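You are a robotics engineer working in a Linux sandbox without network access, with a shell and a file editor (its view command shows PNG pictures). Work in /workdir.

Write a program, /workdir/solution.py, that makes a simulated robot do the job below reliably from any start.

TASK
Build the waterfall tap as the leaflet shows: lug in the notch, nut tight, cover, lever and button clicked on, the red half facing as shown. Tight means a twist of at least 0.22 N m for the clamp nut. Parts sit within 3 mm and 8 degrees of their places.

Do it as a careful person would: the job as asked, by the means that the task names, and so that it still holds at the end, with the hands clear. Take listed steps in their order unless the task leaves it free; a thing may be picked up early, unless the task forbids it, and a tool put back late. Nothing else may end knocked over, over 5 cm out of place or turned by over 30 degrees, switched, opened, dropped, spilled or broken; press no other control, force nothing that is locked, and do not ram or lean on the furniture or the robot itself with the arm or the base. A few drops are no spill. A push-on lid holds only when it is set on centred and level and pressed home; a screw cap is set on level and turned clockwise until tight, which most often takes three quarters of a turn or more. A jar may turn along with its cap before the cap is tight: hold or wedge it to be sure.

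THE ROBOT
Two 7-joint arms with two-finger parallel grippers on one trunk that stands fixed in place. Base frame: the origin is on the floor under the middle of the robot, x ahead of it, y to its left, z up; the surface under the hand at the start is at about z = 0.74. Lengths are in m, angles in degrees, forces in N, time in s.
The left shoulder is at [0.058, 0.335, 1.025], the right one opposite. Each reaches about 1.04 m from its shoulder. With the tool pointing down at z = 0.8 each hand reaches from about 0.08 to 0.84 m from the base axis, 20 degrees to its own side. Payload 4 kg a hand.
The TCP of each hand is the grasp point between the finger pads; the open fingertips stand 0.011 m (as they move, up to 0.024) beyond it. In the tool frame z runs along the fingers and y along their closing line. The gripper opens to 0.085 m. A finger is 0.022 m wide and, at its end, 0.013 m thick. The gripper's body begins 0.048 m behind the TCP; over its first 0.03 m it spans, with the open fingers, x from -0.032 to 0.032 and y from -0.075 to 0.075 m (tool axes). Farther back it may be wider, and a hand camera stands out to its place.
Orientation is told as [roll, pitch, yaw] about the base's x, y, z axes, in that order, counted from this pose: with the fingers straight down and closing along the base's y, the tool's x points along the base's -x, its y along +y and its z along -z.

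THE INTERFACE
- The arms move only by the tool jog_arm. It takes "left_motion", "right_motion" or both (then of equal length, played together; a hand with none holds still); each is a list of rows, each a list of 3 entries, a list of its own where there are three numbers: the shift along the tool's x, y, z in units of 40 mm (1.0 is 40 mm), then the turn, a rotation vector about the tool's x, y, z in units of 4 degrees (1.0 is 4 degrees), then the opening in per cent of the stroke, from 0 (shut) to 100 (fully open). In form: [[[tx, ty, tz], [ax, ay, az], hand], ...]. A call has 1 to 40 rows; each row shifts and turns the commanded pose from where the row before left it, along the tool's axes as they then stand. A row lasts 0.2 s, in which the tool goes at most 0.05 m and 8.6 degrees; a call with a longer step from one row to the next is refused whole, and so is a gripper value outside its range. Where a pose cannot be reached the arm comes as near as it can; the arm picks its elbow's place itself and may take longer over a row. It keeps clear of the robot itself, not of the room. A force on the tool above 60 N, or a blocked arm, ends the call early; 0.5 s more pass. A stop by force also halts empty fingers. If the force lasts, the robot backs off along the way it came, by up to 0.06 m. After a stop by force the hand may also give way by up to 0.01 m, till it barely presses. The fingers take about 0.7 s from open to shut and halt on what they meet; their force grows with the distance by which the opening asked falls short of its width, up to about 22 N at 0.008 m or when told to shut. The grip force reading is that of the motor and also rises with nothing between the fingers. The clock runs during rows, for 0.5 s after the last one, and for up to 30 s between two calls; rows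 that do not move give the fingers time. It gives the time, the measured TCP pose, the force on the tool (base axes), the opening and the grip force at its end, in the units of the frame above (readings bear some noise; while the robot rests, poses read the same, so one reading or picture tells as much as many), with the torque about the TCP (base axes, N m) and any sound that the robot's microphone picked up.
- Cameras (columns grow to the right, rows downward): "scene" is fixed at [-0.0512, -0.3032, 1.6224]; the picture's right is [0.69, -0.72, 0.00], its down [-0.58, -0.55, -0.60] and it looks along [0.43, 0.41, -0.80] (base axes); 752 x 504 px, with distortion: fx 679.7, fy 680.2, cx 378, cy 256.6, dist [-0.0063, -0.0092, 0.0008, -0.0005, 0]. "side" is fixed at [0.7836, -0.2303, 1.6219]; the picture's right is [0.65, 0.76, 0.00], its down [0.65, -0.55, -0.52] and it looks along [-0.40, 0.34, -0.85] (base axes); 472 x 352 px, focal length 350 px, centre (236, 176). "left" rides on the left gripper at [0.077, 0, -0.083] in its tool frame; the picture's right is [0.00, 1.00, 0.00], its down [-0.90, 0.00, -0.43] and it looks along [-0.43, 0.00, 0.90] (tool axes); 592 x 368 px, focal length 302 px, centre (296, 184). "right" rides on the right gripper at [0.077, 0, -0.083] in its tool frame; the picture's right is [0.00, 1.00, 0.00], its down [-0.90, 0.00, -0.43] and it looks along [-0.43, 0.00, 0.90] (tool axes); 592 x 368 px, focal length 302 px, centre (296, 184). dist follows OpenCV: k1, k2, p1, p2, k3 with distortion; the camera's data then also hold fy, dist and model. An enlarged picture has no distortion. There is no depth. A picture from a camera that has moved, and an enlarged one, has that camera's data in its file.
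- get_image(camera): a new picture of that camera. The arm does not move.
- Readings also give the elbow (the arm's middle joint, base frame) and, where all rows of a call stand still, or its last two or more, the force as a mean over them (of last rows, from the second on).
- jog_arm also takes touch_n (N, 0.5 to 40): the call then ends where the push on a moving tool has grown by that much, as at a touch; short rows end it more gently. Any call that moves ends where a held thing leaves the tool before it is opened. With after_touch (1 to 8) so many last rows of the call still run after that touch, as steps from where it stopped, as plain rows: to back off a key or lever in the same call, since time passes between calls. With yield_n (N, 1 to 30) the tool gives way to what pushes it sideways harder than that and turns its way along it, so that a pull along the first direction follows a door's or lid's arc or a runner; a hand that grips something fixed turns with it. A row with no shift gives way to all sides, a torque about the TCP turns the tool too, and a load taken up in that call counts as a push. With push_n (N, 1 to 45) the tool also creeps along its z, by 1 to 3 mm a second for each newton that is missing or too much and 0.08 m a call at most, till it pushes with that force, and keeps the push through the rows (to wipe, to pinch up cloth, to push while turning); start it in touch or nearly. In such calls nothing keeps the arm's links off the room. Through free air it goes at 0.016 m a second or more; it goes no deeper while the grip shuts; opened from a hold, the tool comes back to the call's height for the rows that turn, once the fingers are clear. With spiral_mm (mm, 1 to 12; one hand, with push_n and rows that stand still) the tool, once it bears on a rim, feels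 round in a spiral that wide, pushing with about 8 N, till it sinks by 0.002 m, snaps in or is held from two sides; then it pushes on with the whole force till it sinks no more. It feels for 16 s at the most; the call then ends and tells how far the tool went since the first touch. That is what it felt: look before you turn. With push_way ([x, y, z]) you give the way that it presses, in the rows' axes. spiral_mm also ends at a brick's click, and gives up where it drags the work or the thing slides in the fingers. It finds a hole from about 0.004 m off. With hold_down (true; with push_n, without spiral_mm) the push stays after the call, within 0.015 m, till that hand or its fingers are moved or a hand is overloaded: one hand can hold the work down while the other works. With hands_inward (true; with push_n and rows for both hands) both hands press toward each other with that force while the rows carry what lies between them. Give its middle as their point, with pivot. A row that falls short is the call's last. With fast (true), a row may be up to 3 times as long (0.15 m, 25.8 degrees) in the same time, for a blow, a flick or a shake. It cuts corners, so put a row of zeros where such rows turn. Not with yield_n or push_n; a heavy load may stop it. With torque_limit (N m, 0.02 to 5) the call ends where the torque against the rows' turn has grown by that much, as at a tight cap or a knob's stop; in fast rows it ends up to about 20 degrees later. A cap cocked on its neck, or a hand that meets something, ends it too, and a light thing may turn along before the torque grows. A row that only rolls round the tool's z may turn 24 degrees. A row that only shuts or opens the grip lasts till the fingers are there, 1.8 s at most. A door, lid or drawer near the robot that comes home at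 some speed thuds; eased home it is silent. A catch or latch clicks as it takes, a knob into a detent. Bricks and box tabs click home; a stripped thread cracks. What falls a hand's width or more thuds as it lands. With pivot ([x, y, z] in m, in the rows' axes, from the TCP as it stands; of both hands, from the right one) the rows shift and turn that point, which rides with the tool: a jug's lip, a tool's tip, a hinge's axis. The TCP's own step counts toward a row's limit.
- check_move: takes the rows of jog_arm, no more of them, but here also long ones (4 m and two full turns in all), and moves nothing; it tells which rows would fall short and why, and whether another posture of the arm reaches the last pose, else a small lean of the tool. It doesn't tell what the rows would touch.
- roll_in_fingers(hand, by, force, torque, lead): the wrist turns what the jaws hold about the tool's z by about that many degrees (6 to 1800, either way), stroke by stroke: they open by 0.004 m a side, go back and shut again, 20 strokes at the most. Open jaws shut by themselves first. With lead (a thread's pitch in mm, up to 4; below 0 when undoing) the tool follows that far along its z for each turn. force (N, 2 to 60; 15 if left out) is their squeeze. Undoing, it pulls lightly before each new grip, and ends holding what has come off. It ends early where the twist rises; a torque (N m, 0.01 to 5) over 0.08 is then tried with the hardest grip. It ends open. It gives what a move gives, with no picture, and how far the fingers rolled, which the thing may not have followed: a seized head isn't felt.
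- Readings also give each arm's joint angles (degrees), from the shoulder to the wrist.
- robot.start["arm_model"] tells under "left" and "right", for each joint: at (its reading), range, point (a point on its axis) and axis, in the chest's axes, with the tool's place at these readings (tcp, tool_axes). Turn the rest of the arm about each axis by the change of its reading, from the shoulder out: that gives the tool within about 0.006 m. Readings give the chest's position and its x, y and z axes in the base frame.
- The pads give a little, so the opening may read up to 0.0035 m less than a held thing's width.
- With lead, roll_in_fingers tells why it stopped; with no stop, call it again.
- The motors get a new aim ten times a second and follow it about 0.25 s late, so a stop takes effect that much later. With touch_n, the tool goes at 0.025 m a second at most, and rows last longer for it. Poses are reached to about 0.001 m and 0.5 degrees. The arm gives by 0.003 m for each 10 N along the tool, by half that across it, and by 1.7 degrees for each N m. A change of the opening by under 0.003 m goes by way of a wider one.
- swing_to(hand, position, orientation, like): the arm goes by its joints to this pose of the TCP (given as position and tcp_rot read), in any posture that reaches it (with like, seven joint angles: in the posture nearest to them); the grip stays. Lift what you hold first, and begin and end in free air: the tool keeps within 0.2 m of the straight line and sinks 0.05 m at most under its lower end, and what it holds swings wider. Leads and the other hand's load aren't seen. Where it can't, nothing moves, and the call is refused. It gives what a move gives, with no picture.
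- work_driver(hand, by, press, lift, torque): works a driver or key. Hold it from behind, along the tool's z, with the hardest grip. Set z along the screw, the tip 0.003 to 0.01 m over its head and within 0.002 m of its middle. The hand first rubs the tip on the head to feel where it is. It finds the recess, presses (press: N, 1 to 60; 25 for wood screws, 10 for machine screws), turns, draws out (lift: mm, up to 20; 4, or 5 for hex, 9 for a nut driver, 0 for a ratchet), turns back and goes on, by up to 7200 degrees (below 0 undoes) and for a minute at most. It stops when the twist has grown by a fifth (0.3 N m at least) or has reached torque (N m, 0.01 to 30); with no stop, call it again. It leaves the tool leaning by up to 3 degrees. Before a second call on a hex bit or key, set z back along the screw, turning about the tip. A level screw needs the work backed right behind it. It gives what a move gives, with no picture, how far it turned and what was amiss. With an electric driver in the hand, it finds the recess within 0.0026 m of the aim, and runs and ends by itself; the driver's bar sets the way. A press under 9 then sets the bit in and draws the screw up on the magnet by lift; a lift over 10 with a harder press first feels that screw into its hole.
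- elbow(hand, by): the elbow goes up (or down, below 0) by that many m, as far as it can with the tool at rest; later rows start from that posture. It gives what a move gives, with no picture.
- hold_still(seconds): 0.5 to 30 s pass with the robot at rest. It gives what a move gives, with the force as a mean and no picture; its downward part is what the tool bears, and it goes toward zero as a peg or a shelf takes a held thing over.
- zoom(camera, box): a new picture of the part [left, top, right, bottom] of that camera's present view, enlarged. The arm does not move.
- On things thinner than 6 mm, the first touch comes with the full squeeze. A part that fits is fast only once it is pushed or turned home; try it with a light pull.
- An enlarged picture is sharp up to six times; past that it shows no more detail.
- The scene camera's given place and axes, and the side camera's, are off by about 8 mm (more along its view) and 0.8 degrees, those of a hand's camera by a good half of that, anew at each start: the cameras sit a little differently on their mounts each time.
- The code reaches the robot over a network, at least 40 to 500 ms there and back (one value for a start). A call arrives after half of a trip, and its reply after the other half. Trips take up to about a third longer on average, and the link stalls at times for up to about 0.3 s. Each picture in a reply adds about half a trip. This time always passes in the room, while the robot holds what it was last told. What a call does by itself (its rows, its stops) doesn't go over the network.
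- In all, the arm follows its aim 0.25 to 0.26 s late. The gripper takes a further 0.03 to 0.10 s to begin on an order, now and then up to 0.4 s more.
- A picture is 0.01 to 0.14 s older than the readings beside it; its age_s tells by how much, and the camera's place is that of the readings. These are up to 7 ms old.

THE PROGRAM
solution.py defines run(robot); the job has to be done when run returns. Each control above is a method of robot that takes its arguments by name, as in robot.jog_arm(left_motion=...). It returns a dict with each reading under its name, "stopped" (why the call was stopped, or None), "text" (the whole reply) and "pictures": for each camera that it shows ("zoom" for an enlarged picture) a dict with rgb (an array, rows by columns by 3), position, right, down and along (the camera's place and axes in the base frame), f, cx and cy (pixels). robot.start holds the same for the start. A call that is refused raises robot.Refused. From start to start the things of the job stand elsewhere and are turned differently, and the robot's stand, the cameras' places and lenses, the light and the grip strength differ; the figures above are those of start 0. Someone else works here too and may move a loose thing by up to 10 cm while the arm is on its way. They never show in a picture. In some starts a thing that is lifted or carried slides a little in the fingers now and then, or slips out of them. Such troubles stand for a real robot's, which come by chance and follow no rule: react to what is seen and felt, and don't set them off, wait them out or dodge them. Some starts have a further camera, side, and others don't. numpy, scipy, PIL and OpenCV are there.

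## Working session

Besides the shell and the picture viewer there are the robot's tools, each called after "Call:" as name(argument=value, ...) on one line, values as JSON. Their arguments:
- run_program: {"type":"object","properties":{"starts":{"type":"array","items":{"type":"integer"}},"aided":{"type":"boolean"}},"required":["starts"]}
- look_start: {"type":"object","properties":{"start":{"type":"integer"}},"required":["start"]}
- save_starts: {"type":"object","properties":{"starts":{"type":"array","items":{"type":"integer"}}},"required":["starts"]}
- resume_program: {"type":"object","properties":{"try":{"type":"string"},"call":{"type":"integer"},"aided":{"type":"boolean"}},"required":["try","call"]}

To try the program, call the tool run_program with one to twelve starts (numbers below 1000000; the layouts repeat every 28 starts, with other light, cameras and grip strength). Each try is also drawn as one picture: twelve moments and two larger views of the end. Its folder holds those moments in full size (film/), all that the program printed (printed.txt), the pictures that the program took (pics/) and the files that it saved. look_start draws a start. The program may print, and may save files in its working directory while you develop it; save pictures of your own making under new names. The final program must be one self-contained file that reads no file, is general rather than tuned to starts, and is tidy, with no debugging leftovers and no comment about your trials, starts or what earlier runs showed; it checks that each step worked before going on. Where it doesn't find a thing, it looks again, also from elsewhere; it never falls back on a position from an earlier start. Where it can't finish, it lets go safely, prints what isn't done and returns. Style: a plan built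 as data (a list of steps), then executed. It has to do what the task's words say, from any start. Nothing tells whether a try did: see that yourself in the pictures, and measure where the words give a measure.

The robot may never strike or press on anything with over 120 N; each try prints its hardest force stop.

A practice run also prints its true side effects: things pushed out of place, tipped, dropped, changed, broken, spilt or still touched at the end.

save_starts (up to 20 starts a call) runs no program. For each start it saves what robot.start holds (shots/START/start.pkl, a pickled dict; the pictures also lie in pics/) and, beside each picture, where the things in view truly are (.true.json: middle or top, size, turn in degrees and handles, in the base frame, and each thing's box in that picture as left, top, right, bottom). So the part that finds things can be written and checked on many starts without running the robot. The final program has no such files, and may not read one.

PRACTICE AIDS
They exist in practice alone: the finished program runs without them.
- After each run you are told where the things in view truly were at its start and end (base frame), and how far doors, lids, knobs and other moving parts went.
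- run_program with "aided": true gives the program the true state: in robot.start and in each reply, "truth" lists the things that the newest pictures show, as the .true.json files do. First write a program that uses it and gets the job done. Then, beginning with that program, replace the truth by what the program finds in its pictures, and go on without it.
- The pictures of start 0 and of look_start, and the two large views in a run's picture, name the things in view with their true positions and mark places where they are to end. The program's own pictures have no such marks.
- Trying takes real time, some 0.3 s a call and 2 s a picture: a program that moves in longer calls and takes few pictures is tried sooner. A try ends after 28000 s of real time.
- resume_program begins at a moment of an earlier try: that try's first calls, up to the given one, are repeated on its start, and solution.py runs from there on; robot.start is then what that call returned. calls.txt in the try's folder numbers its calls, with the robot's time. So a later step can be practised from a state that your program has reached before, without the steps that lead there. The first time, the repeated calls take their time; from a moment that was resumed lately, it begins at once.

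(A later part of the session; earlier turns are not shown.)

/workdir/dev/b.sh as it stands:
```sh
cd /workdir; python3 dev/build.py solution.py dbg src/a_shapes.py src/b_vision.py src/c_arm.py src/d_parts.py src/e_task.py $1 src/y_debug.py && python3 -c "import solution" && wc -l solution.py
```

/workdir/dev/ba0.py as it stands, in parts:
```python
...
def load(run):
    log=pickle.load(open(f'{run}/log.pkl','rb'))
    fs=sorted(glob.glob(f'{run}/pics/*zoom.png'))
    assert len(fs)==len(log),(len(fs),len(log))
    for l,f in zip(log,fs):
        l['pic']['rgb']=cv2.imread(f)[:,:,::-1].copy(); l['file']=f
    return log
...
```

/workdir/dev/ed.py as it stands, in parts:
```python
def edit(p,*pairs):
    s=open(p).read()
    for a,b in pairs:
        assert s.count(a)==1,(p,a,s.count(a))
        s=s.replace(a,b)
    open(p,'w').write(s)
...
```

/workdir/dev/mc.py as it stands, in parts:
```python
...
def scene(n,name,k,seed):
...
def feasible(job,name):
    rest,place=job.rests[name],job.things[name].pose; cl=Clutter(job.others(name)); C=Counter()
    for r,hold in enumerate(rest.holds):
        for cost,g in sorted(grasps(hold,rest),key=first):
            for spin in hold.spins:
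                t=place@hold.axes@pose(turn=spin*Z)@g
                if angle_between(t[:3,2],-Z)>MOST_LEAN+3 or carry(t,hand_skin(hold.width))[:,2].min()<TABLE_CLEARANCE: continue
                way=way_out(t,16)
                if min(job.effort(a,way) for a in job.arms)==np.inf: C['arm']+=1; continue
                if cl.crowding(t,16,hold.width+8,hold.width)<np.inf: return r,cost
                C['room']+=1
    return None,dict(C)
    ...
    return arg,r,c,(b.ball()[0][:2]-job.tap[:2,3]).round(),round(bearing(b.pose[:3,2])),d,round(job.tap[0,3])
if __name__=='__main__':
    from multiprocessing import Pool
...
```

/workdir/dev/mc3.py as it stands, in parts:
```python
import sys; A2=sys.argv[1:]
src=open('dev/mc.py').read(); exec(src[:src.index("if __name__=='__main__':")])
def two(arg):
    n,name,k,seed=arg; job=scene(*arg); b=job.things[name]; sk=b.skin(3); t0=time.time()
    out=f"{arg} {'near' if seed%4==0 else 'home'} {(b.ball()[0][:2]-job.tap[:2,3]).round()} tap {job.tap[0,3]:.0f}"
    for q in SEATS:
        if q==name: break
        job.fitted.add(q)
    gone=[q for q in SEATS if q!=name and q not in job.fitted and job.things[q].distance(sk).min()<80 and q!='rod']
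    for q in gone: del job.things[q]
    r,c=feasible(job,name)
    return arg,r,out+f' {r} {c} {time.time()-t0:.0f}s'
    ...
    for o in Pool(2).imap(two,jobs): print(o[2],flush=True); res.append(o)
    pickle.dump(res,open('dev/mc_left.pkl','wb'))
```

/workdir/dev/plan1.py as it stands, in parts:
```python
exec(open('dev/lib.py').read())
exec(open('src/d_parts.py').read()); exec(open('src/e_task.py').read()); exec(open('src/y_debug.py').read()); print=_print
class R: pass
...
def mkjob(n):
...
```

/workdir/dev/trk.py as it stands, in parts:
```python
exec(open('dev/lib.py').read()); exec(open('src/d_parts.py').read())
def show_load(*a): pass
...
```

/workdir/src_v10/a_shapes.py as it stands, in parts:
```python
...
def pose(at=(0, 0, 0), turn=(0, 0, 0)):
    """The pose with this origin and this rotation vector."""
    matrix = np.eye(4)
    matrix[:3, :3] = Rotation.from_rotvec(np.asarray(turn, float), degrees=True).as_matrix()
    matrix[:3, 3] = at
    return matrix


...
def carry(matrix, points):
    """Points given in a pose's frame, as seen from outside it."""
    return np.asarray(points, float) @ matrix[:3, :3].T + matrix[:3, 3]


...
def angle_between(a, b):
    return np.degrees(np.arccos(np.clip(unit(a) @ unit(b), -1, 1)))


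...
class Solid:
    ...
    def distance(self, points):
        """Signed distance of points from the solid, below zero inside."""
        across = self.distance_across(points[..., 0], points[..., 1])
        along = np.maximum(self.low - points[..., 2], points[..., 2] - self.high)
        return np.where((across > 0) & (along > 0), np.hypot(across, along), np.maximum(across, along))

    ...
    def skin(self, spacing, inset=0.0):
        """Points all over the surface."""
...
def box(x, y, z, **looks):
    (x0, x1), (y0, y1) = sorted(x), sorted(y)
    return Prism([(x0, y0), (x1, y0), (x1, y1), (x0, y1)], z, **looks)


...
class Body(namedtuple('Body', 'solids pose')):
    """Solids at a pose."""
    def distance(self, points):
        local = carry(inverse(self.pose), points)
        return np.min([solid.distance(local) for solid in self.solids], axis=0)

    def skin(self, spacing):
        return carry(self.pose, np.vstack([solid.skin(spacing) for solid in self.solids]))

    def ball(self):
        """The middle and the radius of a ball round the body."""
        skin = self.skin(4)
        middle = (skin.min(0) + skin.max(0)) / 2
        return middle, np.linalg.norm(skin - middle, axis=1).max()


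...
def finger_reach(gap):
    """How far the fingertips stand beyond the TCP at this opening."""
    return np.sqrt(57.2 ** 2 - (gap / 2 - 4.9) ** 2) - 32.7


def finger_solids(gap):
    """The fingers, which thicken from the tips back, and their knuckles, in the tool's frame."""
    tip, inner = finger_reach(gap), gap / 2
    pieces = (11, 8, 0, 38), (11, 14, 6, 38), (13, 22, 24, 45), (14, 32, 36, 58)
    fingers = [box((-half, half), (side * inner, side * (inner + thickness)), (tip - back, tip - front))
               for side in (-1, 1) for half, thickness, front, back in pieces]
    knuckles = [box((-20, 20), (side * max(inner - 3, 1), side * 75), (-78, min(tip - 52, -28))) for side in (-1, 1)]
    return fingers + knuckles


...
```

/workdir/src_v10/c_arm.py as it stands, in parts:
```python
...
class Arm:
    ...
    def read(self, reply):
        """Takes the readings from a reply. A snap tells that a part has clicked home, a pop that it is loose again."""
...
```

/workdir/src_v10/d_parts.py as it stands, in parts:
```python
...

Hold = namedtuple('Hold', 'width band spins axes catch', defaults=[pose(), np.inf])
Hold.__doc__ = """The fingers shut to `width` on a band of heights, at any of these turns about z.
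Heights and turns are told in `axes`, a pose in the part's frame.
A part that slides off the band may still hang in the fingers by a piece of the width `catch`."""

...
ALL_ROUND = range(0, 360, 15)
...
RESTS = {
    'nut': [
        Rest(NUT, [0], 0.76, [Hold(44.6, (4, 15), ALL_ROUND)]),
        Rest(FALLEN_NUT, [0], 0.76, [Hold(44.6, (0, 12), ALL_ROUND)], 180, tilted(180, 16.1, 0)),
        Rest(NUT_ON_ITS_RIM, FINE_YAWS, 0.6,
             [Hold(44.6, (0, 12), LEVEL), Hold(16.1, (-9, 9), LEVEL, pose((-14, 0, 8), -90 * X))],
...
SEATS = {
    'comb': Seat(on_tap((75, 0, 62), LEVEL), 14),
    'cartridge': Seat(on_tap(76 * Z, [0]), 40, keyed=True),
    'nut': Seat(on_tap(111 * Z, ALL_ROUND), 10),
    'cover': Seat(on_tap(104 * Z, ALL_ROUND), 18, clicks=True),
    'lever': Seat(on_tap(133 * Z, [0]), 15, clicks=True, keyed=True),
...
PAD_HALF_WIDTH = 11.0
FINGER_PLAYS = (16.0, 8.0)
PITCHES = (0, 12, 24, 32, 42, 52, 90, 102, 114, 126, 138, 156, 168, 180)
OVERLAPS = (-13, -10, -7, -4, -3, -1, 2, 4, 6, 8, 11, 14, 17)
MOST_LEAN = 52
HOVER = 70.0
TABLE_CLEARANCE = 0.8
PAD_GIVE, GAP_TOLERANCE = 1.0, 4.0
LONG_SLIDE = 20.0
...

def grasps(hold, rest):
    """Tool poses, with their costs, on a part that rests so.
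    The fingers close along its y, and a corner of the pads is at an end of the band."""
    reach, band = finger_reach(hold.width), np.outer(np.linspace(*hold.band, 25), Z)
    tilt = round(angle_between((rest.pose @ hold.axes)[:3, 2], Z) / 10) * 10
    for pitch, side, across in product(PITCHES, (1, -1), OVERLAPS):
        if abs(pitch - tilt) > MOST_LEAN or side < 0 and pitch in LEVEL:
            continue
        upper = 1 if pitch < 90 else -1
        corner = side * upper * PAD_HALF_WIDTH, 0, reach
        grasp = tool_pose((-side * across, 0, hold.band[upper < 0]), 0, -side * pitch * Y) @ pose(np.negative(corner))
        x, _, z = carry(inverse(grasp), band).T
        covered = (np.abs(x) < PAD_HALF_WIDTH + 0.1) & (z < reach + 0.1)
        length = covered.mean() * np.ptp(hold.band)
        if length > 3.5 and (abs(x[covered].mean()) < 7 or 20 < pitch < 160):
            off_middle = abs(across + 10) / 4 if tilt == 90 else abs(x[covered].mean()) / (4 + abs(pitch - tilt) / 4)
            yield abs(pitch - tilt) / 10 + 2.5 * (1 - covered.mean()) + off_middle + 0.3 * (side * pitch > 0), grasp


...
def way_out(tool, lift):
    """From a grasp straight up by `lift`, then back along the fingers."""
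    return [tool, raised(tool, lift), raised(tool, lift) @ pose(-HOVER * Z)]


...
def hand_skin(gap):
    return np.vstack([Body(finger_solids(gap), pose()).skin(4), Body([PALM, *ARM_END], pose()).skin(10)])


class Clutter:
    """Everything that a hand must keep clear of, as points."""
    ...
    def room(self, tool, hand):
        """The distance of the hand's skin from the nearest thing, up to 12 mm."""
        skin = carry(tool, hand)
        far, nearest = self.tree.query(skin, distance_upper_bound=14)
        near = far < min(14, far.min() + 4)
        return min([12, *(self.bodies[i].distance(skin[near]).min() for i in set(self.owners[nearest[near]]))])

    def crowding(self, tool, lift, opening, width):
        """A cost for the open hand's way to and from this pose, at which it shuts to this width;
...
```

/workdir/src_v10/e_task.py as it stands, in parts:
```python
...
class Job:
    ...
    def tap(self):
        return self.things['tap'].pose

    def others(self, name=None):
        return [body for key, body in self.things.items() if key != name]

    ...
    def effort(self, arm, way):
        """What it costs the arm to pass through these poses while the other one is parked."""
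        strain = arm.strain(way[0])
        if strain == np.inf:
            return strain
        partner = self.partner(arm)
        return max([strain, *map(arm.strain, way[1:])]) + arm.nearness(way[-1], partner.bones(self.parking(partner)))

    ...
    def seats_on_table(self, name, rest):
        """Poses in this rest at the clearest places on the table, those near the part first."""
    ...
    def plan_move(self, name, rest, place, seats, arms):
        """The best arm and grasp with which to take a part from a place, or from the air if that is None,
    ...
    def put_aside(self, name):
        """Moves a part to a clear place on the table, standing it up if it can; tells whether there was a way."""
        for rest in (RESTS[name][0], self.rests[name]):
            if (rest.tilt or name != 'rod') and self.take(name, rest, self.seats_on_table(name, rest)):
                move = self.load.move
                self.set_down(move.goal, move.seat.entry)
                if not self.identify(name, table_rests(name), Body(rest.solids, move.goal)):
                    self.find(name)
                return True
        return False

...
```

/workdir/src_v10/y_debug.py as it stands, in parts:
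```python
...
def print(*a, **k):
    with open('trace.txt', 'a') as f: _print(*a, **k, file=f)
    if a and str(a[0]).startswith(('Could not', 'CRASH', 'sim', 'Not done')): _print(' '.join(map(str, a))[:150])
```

```bash
cd /workdir && export OMP_NUM_THREADS=1 OPENBLAS_NUM_THREADS=1; cat > dev/mc4.py <<'E'
import sys; A2=sys.argv[1:]
src=open('dev/mc.py').read(); exec(src[:src.index("if __name__=='__main__':")])
OLD=finger_solids
def slim(gap):
    tip, inner = finger_reach(gap), gap / 2
    top=min(tip - 52, -28)
    return OLD(gap)[:8]+[box((-h, h), (side * max(inner - 3, 1), side * out), (-78, top)) for side in (-1, 1) for h,out in ((20,max(inner+20,40)),(13,75))]
def feas(job,name,offs,lean):
    rest,place=job.rests[name],job.things[name].pose; cl=Clutter(job.others(name))
    for r,hold in enumerate(rest.holds):
        hw,ho=hand_skin(hold.width),hand_skin(hold.width+8)
        for cost,g in sorted(grasps(hold,rest),key=first):
            for spin in ([s+o for o in offs for s in hold.spins] if len(hold.spins)<12 else hold.spins):
                t=place@hold.axes@pose(turn=spin*Z)@g
                L=angle_between(t[:3,2],-Z)
                if L>lean+3 or (hw@t[2,:3]).min()+t[2,3]<TABLE_CLEARANCE: continue
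                if cl.tree.query(carry(t,ho[::9]),distance_upper_bound=2)[0].min()<0.7 : continue
                if cl.room(t,ho)<0.7: continue
                way=way_out(t,16)
                if min(job.effort(a,way) for a in job.arms)==np.inf: continue
                if cl.crowding(t,16,hold.width+8,hold.width)<np.inf: return r,spin,round(L)
def two(arg):
    G=globals(); n,name,k,seed=arg; t0=time.time()
    if seed<0:
        job=mkjob(17); rest=RESTS[name][1]; job.rests[name]=rest; job.things[name]=Body(rest.solids,pose((345.5,-43,0),286*Z)@rest.pose)
    else: job=scene(*arg)
    b=job.things[name]; sk=b.skin(3)
    out=f"{arg} {'near' if seed%4==0 else 'home'} {(b.ball()[0][:2]-job.tap[:2,3]).round()} tap {job.tap[0,3]:.0f}"
    for q in SEATS:
        if q==name: break
        job.fitted.add(q)
    for q in [q for q in SEATS if q!=name and q not in job.fitted and job.things[q].distance(sk).min()<80 and q!='rod']: del job.things[q]
    G['PITCHES']=range(0,181,6)
    for label,offs,fs,lean in (('A',[0],OLD,54),('B',[0,12,-12],OLD,54),('C',[0,12,-12],slim,54),('D',[0,12,-12],slim,62)):
        G['finger_solids']=fs; hand_skin.cache_clear(); G['MOST_LEAN']=lean
        r=feas(job,name,offs,lean)
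        if r or name=='cover' and label=='A' and k<2: break
    return out+f' {label} {r} {time.time()-t0:.0f}s'
if __name__=='__main__':
    from multiprocessing import Pool
    jobs=[(17,'comb',1,-1)]+[o[0] for o in pickle.load(open('dev/mc_left.pkl','rb')) if o[1] is None and o[0][1:3] not in (('cover',0),('cover',1))]
    for o in Pool(2).imap(two,jobs): print(o,flush=True)
E
timeout 330 python3 dev/mc4.py
```

```text
(17, 'comb', 1, -1) home [-110.   37.] tap 455 A (0, 180, 6) 0s
(0, 'cartridge', 1, 56) near [-92.  -1.] tap 455 D None 28s
(4, 'cartridge', 1, 32) near [-100.   -5.] tap 405 D None 32s
(4, 'cartridge', 1, 60) near [-115.   28.] tap 405 A (2, 155, 34) 3s
(22, 'cartridge', 1, 50) home [-108.   41.] tap 405 D None 35s
(6, 'comb', 0, 34) home [-86. -31.] tap 555 D None 23s
(0, 'comb', 1, 56) near [-112.   10.] tap 455 D None 16s
(2, 'comb', 1, 58) home [ 2. 79.] tap 504 D None 20s
(4, 'comb', 1, 32) near [-70. -37.] tap 405 D None 12s
(6, 'comb', 1, 6) home [-98. -30.] tap 555 B (1, 78, 42) 5s
(8, 'comb', 1, 8) near [-82.  36.] tap 405 D None 15s
(12, 'comb', 1, 68) near [-73.   2.] tap 404 D None 13s
(16, 'comb', 1, 72) near [-109.   -0.] tap 655 B (1, 78, 54) 7s
(17, 'comb', 1, 73) home [-101.   69.] tap 455 C (1, 78, 24) 11s
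(20, 'comb', 1, 20) near [ 3. 87.] tap 405 A (0, 180, 6) 0s
(20, 'comb', 1, 48) near [-106.   22.] tap 405 D None 15s
(22, 'comb', 1, 78) home [-102.  -21.] tap 405 D None 15s
(24, 'comb', 1, 52) near [-134.  -17.] tap 455 A (0, 180, 24) 0s
(4, 'comb', 2, 60) near [-105.  -21.] tap 405 B (1, 102, 22) 6s
(7, 'comb', 2, 35) home [15. 94.] tap 455 A (0, 270, 6) 1s
(13, 'comb', 2, 13) home [-56. -67.] tap 455 A (1, 90, 6) 1s
(16, 'comb', 2, 16) near [-86.   1.] tap 655 D None 14s
(24, 'comb', 2, 52) near [-67.  43.] tap 455 B (1, 78, 13) 5s
(4, 'comb', 3, 4) near [-105.   39.] tap 405 B (0, 168, 36) 4s
(6, 'comb', 3, 34) home [-99. -29.] tap 555 C (0, 192, 30) 14s
(13, 'comb', 3, 13) home [-80. -28.] tap 455 B (0, 168, 24) 5s
(0, 'cover', 2, 56) near [-88.  70.] tap 455 A (0, 180, 6) 0s
(8, 'cover', 2, 36) near [-98. -19.] tap 405 D None 38s
(12, 'cover', 2, 12) near [-81. -15.] tap 404 D None 27s
(16, 'cover', 2, 16) near [96. 47.] tap 655 B (0, 168, 22) 11s
```

```bash
cd /workdir && export OMP_NUM_THREADS=1 OPENBLAS_NUM_THREADS=1; python3 - <<'E'
exec(open('dev/ed.py').read())
edit('src/d_parts.py',
("""Hold = namedtuple('Hold', 'width band spins axes catch', defaults=[pose(), np.inf])
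Hold.__doc__ = \"\"\"The fingers shut to `width` on a band of heights, at any of these turns about z.
Heights and turns are told in `axes`, a pose in the part's frame.
""","""PITCHES = (0, 12, 24, 32, 42, 52, 90, 102, 114, 126, 138, 156, 168, 180)

Hold = namedtuple('Hold', 'width band spins axes catch pitches', defaults=[pose(), np.inf, PITCHES])
Hold.__doc__ = \"\"\"The fingers shut to `width` on a band of heights, at any of these turns about z and pitches off it.
Heights and turns are told in `axes`, a pose in the part's frame.
"""),
("""FINGER_PLAYS = (16.0, 8.0)
PITCHES = (0, 12, 24, 32, 42, 52, 90, 102, 114, 126, 138, 156, 168, 180)
""","""FINGER_PLAYS = (16.0, 8.0)
"""),
("product(PITCHES, (1, -1), OVERLAPS)","product(hold.pitches, (1, -1), OVERLAPS)"),
("""def grasps(hold, rest):
""","""def with_more_holds(rest):
    \"\"\"For a part in a tight place: finer pitches, then holds a little askew, which turn the part as they shut.\"\"\"
    fine = [hold._replace(pitches=range(0, 181, 6)) for hold in rest.holds]
    askew = [hold._replace(spins=[spin + by for by in (0, -12, 12) for spin in hold.spins])
             for hold in fine if hold.spins != ALL_ROUND]
    return rest._replace(holds=fine + askew)


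def grasps(hold, rest):
"""))
edit('src/e_task.py',
("for rest in (RESTS[name][0], self.rests[name]):","for rest in (RESTS[name][0], self.rests[name], with_more_holds(self.rests[name])):"))
E
cat > dev/why7.py <<'E'
import sys; A2=sys.argv[1:]
src=open('dev/mc.py').read(); exec(src[:src.index("if __name__=='__main__':")])
def two(arg):
    n,name,k,seed=arg; t0=time.time()
    if seed<0:
        job=mkjob(17); rest=RESTS[name][1]; job.rests[name]=rest; job.things[name]=Body(rest.solids,pose((345.5,-43,0),286*Z)@rest.pose)
    else: job=scene(*arg)
    rest=with_more_holds(job.rests[name]); place=job.things[name].pose
    m=job.plan_move(name,rest,place,job.seats_on_table(name,rest),job.arms)
    if not m: return f'{arg} None {time.time()-t0:.0f}s'
    t,g=place@m.pick,m.goal@m.pick
    return f'{arg} {m.arm.side} cost {m.cost:.1f} w{m.hold.width} open {m.opening} spins {len(m.hold.spins)} leans {angle_between(t[:3,2],-Z):.0f} {angle_between(g[:3,2],-Z):.0f} goal {m.goal[:3,3].round()} {time.time()-t0:.0f}s'
if __name__=='__main__':
    from multiprocessing import Pool
    for o in Pool(2).imap(two,[(17,'comb',1,-1),(6,'comb',1,6),(13,'comb',3,13),(4,'cartridge',1,60),(12,'comb',1,68),(16,'cover',2,16)]): print(o,flush=True)
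E
timeout 200 python3 dev/why7.py; cat dev/h_lean.py | head -40
```

```text
(17, 'comb', 1, -1) right cost 8.0 w32 open 48.0 spins 2 leans 6 6 goal [468. 140.   6.] 13s
(6, 'comb', 1, 6) right cost 13.1 w27 open 43.0 spins 6 leans 42 42 goal [565. -91.   6.] 48s
(13, 'comb', 3, 13) right cost 11.3 w32 open 48.0 spins 6 leans 24 24 goal [ 415. -200.   27.] 53s
(4, 'cartridge', 1, 60) None 98s
(12, 'comb', 1, 68) None 39s
(16, 'cover', 2, 16) None 36s


def lean_on(job, name, k):
    rng = np.random.default_rng(int(job.tap[0, 3] * 1000 + job.robot.start['left_position'][0] * 1e6) + len(job.handled))
    if name not in job.things: job.find(name)
    rest = RESTS[name][k]
    skin = Body(rest.solids, rest.pose).skin(3); poses = []
    for _ in range(14):
        side = rng.choice([-1, 1]); turn = pose(turn=rng.uniform(0, 360) * Z)
        deep = (-side * carry(turn, skin)[:, 1]).max()
        off = rng.uniform(0.25, 0.7) * deep
        poses.append(job.tap @ pose((rng.uniform(-35, 25), side * (62 + off), PLATE_HEIGHT + 0.5)) @ turn @ rest.pose)
    seats = [Seat(poses, 16.0)]
    if not job.take(name, rest, seats): return print('Could not plan', name)
    move = job.load.move; job.set_down(move.goal, move.seat.entry)
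    job.look_round(Body(rest.solids, move.goal), job.others(name))
    t = DBG['truth'][name]
    print('sim-test leant', name, k, 'tilt', t['tilt'], carry(inverse(job.tap), to_mm(t['centre'])).round())
def mend(job, name):
    note('MEND', name)
    if name not in job.things: job.find(name)
    print('sim-test found', name, job.rests[name].tilt, round(angle_between(job.things[name].pose[:3, 2], Z)), 'true', DBG['truth'][name]['tilt'])
    for _ in range(2):
        if angle_between(job.things[name].pose[:3, 2], Z) > 3: job.relay(name)
    print('sim-test mended', name, job.rests[name].tilt, 'true', DBG['truth'][name]['tilt'])
_perform = perform
def perform(job, step):
    ok = _perform(job, step)
    return ok or step.title.startswith(('lean', 'mend'))
ATTEMPTS = 3
_plan = PLAN
_run0 = run
def run(robot):
    global PLAN
    cases = CASES[int(robot.start['left_position'][0] * 1e4) % len(CASES)]
    PLAN = _plan[:4] + [s for n, k in cases for s in (Step('lean ' + n, lean_on, [n, k]), Step('mend ' + n, mend, [n]))]
    _run0(robot)
CASES = [[('nut', 0), ('lever', 0), ('cover', 0), ('cartridge', 1), ('comb', 1)], [('cover', 1), ('nut', 1), ('lever', 1), ('cartridge', 0), ('rod', 1)]]
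```

Call:
save_starts(starts=[213])

```text
shots/213: start.pkl, pics/000_scene.true.json, pics/000_right.true.json, pics/000_left.true.json, pics/000_side.true.json
```

```bash
cd /workdir && cat > dev/h_resume.py <<'E'


import pickle as _pk
_run1 = run
def run(robot):
    first_start = _pk.load(open('/workdir/shots/213/start.pkl', 'rb'))
    merged = {**first_start, **robot.start, 'pictures': first_start['pictures']}
    class Proxy:
        start = merged
        def __getattr__(self, name): return getattr(robot, name)
    _run1(Proxy())
PLAN = PLAN[:5]
E
sh dev/b.sh dev/h_resume.py
```

```text
1997 solution.py
```

Call:
resume_program(try="049_start213", call=206)

```text
start 213: the program ran to its end; ended at 1222 s after 265 calls; force stops 0; side effects: none; picture: runs/051_start213/film.png
truly, at the start (base frame, m): flow comb middle [0.328, 0.042, 0.753], turned -1.0 degrees; tap cartridge middle [0.572, 0.22, 0.775], turned 78.0 degrees; pop-up rod middle [0.406, 0.027, 0.79], turned -51.0 degrees; clamp nut middle [0.336, 0.197, 0.748], turned 61.0 degrees; dome cover middle [0.551, 0.08, 0.753], turned -82.0 degrees; mixer lever middle [0.546, -0.076, 0.752], turned -58.0 degrees; red and blue index button middle [0.44, -0.35, 0.747], turned -159.0 degrees; rod stand middle [0.405, 0.028, 0.756], turned -51.0 degrees; leaflet middle [0.783, -0.147, 0.873], turned -84.0 degrees
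truly, at the end (base frame, m): flow comb middle [0.38, -0.08, 0.815], turned -90.0 degrees; tap cartridge middle [0.572, 0.22, 0.775], turned 78.0 degrees; pop-up rod middle [0.406, 0.027, 0.79], turned -51.0 degrees; clamp nut middle [0.336, 0.197, 0.748], turned 61.0 degrees; dome cover middle [0.551, 0.08, 0.753], turned -82.0 degrees; mixer lever middle [0.546, -0.076, 0.752], turned -58.0 degrees; red and blue index button middle [0.44, -0.35, 0.747], turned -159.0 degrees; rod stand middle [0.405, 0.028, 0.756], turned -51.0 degrees; leaflet middle [0.783, -0.147, 0.873], turned -84.0 degrees
Could not set the comb into the spout: the comb is no longer where it was
sim 1220.9 real 1309 pictures 54 calls 213 max left elbow y 0.4214 swings 13 turn 0.3
```

```bash
cd /workdir; ls runs | tail -5; grep -v '^\[.*find\b' runs/051_start213/trace.txt | cut -c1-220 | tail -45; grep 'find comb' runs/051_start213/trace.txt | cut -c1-160 | tail -30
```

```text
049_start214
049_start215
049_start216
049_start217
051_start213
[887] plan comb None
[887] handover comb None
[887] plan comb right cost 11.20 open 43.00 leans 24 24 tcp [-22.8  10.7  13.5] twists 77 -80 len 406 658
[922] pick comb comb like 0.86 [340.4  -35.58   6.  ] 
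    [968] set down comb r [465.3 134.   28.6] F[-1.  -0.1  1. ] gap 27.0 | row 14 (right hand): touch | 
[993] set down comb comb like 0.28 [464.27 136.65   0.  ] 
[993] set down comb comb like 0.28 [455.63 139.61   6.  ] 
[993] set down comb comb like 0.12 [456.22 119.34   6.  ] 
[993] set down comb comb like 0.77 [462.28 151.34   6.  ] 
[993] set down comb comb like 0.25 [452.44 155.97   6.  ] 
[993] set down comb comb like 0.20 [457.42 122.07  16.  ] 
[993] set down comb comb like 0.32 [466.21 124.88  16.  ] 
[993] set down comb comb like 0.47 [468.62 151.98  16.  ] 
[993] set down comb comb like 0.30 [458.77 156.16  16.  ] 
[993] set down comb comb like 0.34 [461.03 144.57  27.  ] 
[993] plan comb left cost 4.62 open 48.00 leans 0 0 tcp [-19.4   0.    2. ] twists -83 -83 len 443 443
[993] plan comb right cost 2.43 open 28.00 leans 0 0 tcp [-0.  -0.  40.5] twists -32 -32 len 623 623
[993] plan comb right cost 2.43 open 48.00 leans 0 0 tcp [-0.   0.  39.9] twists -32 -32 len 623 623
[993] plan comb right cost 4.85 open 48.00 leans 0 0 tcp [-19.4   0.    2. ] twists -2 -2 len 633 633
[993] plan comb left cost 2.27 open 28.00 leans 0 0 tcp [-0.  -0.  40.5] twists -52 -52 len 445 445
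[993] plan comb left cost 2.27 open 48.00 leans 0 0 tcp [-0.   0.  39.9] twists -52 -52 len 445 445
[993] handover comb 123 cost 9.84 giver left room 5.00 postures [ 32.  27.   0.  93. -54.  48.  80.] [ -8.  19.   0. 103. -47.  73.  16.] leans [45, 45]
[1026] pick comb comb like 0.82 [462.26 151.35   6.  ] 
[1058]   meeting taker [-11.8  16.    4.8  96.2 -44.1  85.4  27.5] [ 0.6 -0.8  0.4] 28.10 [-0.12  0.63  0.64] giver [  5.7  32.2 -39.8  92.  -25.7  36.2  71.9] 32.00 
[1071]   meeting taker [ -7.   18.    2.  103.5 -47.2  74.   29.3] [ 0.1  0.  -0.8] 12.00 [-0.19 -0.19  0.06] giver [  5.7  32.2 -39.8  92.  -25.7  36.2  71.9] 32.00 
    [1106] set down comb r [455.5 139.9  40.7] F[-1.   1.3  0.8] gap 12.0 | row 14 (right hand): touch | 
[1130] set down comb comb like 0.66 [454.73 139.39   0.  ] 
[1130] set down comb comb like 0.15 [449.69 130.61   6.  ] 
[1130] set down comb comb like 0.08 [465.42 138.23   6.  ] 
[1130] set down comb comb like 0.14 [461.94 150.07   6.  ] 
[1130] set down comb comb like 0.10 [445.95 138.18   6.  ] 
[1130] set down comb comb like 0.46 [441.16 132.    16.  ] 
[1130] set down comb comb like 0.12 [468.45 132.83  16.  ] 
[1130] set down comb comb like 0.44 [467.9  146.54  16.  ] 
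[1130] set down comb comb like 0.12 [438.43 132.87  16.  ] 
[1130] set down comb comb like 0.21 [454.59 138.98  27.  ] 
[1130] plan comb right cost 2.76 open 28.00 leans 0 0 tcp [-0.  -0.  40.5] twists -31 40 len 622 430
[1170] pick comb comb like 0.63 [454.77 139.05   0.  ] 
[1194]   witness 3.95 59 [391.67 166.43 349.18]
[1201]   load comb like [0.78 0.6 ] gap 11.80 scan [ 0.  -0.6 -0. ] shift [-0.  -0.2  0.7] turn [ 0. -0.  0.] true  
    [1215] insert comb r [380.  -79.9 102.4] F[ 0.  -1.4  0.6] gap 11.8 | row 11 (right hand): touch | 
[1215]   load comb like [0.74 0.79] gap 11.80 scan [ 0. -0. -0.] shift [ 0.   0.  -0.3] turn [-0.  0.  0.] true  
[1215]   insert comb off [-0.34  0.06 -0.52] click False
[1221]   seated comb like [0.77 0.76] fit [ 0.    0.14 -0.16] [0.05 0.3  0.  ] goal vs truth 
sim 1220.9 real 1309 pictures 54 calls 213 max left elbow y 0.4214 swings 13 turn 0.3
[828] find comb comb like 0.50 [348.89 -15.79   0.  ] 
[887] find comb comb like 0.44 [349.3  -15.62   0.  ] 
[887] find comb comb like 0.71 [340.04 -35.61   6.  ] 
[887] find comb comb like 0.29 [346.49 -36.43   6.  ] 
[887] find comb comb like 0.28 [345.46 -24.24   6.  ] 
[887] find comb comb like 0.17 [342.11  -3.92   6.  ] 
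[887] find comb comb like 0.42 [338.79 -33.26  16.  ] 
[887] find comb comb like 0.42 [365.72 -21.56  16.  ] 
[887] find comb comb like 0.28 [341.65  -6.18  16.  ] 
[887] find comb comb like 0.46 [332.73  -8.65  16.  ] 
[887] find comb comb like 0.43 [339.87 -26.74  27.  ] 
```

View /workdir/runs/051_start213/film.png

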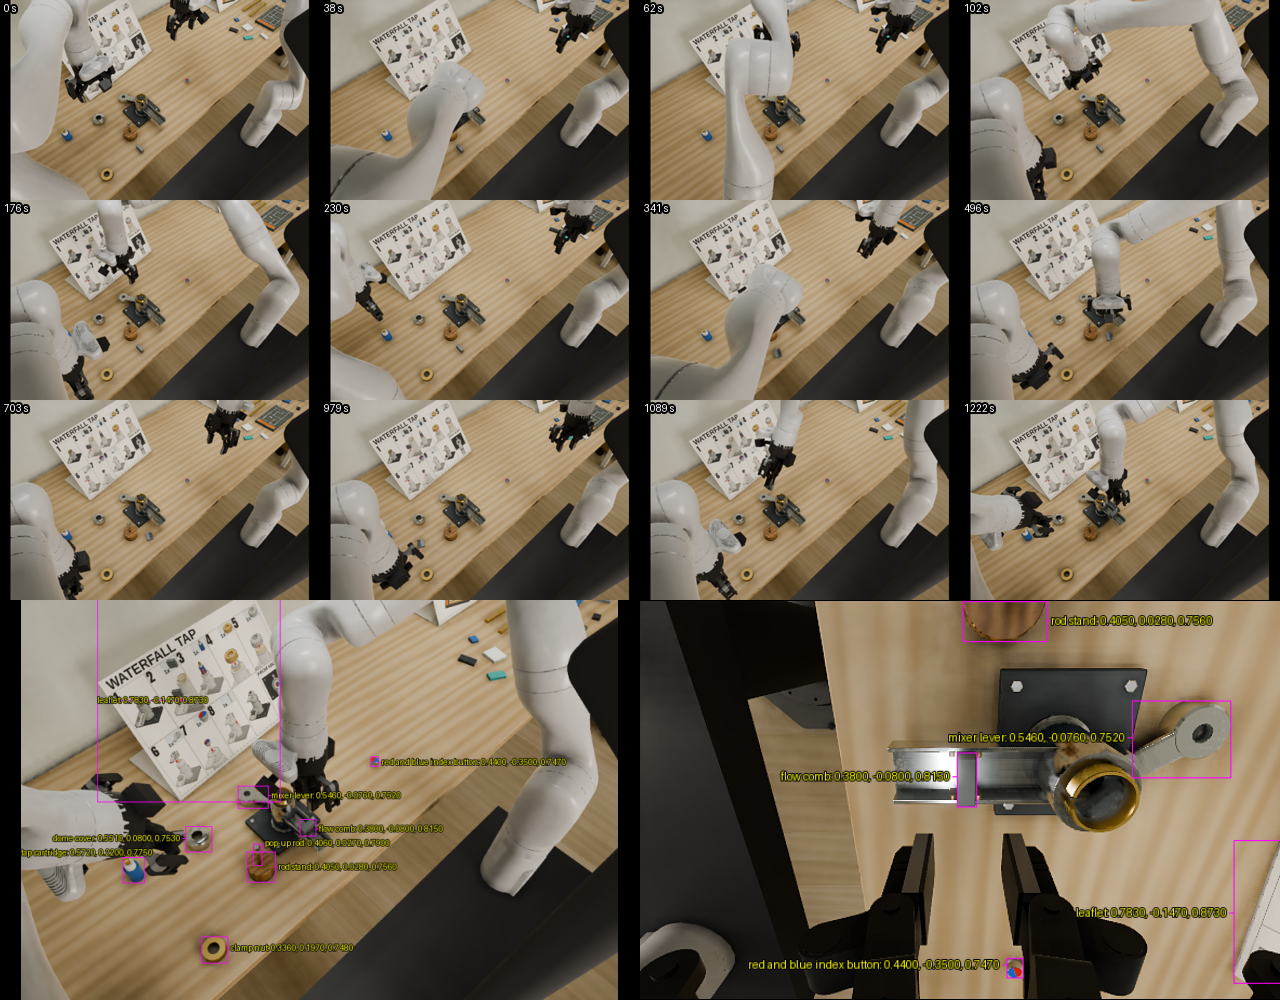

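```bash
cd /workdir; grep -n '^\[887\] \(plan\|handover\)\|^\[8[0-9][0-9]\] plan' runs/051_start213/trace.txt | cut -c1-150; echo; for d in runs/049_start*; do echo "$d $(stat -c '%w' $d/solution.py | cut -c12-19) $(stat -c '%y' $d/film.png | cut -c12-19) $(tail -1 $d/calls.txt)"; done; stat -c '%y' dev/solution_v10.py; grep -h '^sim' runs/04[0-8]_*/printed.txt | tail -8; uptime
```

```text
12:[828] plan comb right cost 6.28 open 48.00 leans 12 12 tcp [ 5.1 -0.  41.7] twists 0 -45 len 503 483
25:[887] plan comb None
26:[887] plan comb None
27:[887] handover comb None
28:[887] plan comb right cost 11.20 open 43.00 leans 24 24 tcp [-22.8  10.7  13.5] twists 77 -80 len 406 658

runs/049_start206 06:09:43 00:00:00 363 899.9 s jog_arm
runs/049_start207 06:10:15 00:00:00 363 925.8 s jog_arm
runs/049_start208 06:09:37 00:00:00 373 921.8 s jog_arm
runs/049_start209 06:09:08 00:00:00 363 978.7 s jog_arm
runs/049_start210 06:10:11 00:00:00 363 1004.0 s jog_arm
runs/049_start211 06:09:40 00:00:00 395 1050.9 s jog_arm
runs/049_start212 06:10:10 00:00:00 419 1161.1 s jog_arm
runs/049_start213 06:09:11 00:00:00 206 561.3 s jog_arm
runs/049_start214 06:10:20 00:00:00 375 1067.4 s jog_arm
runs/049_start215 06:09:07 00:00:00 413 1066.1 s jog_arm
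runs/049_start216 06:09:39 00:00:00 396 1123.6 s jog_arm
runs/049_start217 06:09:11 00:00:00 773 2125.8 s jog_arm
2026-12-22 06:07:44.822161366 +0000
sim-test mended cover 0 true 0
sim-test leant cartridge 1 tilt 79 [-32.  79.  20.]
sim-test found cartridge 90 78 true 79
sim-test mended cartridge 0 true 0
sim-test leant comb 1 tilt 90 [-0. 86.  6.]
sim-test found comb 90 90 true 90
sim-test mended comb 0 true 0
sim 1357.6 real 1755 pictures 102 calls 498 max left elbow y 0.4433 swings 18 turn 0.4
 07:55:10 up 15:22,  0 users,  load average: 0.00, 0.00, 0.11
```

```bash
cd /workdir && python3 dev/build.py solution.py no src/a_shapes.py src/b_vision.py src/c_arm.py src/d_parts.py src/e_task.py && python3 -c "import solution; print(len(solution.PLAN), [len(solution.with_more_holds(r).holds) for v in solution.RESTS.values() for r in v])" && grep -c 'DBG\|open(\|pickle' solution.py; diff dev/solution_v10.py solution.py; awk 'length>124' solution.py | wc -l; cp solution.py dev/solution_v11.py
```

```text
15 [1, 1, 4, 4, 2, 2, 2, 0, 1, 1, 4, 1, 6, 1, 0, 4, 1, 4, 4, 4, 4, 1, 6]
0
915,916c915,918
< Hold = namedtuple('Hold', 'width band spins axes catch', defaults=[pose(), np.inf])
< Hold.__doc__ = """The fingers shut to `width` on a band of heights, at any of these turns about z.
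---
> PITCHES = (0, 12, 24, 32, 42, 52, 90, 102, 114, 126, 138, 156, 168, 180)
> 
> Hold = namedtuple('Hold', 'width band spins axes catch pitches', defaults=[pose(), np.inf, PITCHES])
> Hold.__doc__ = """The fingers shut to `width` on a band of heights, at any of these turns about z and pitches off it.
1020d1021
< PITCHES = (0, 12, 24, 32, 42, 52, 90, 102, 114, 126, 138, 156, 168, 180)
1033a1035,1042
> def with_more_holds(rest):
>     """For a part in a tight place: finer pitches, then holds a little askew, which turn the part as they shut."""
>     fine = [hold._replace(pitches=range(0, 181, 6)) for hold in rest.holds]
>     askew = [hold._replace(spins=[spin + by for by in (0, -12, 12) for spin in hold.spins])
>              for hold in fine if hold.spins != ALL_ROUND]
>     return rest._replace(holds=fine + askew)
> 
> 
1039c1048
<     for pitch, side, across in product(PITCHES, (1, -1), OVERLAPS):
---
>     for pitch, side, across in product(hold.pitches, (1, -1), OVERLAPS):
1596c1605
<         for rest in (RESTS[name][0], self.rests[name]):
---
>         for rest in (RESTS[name][0], self.rests[name], with_more_holds(self.rests[name])):
0
```

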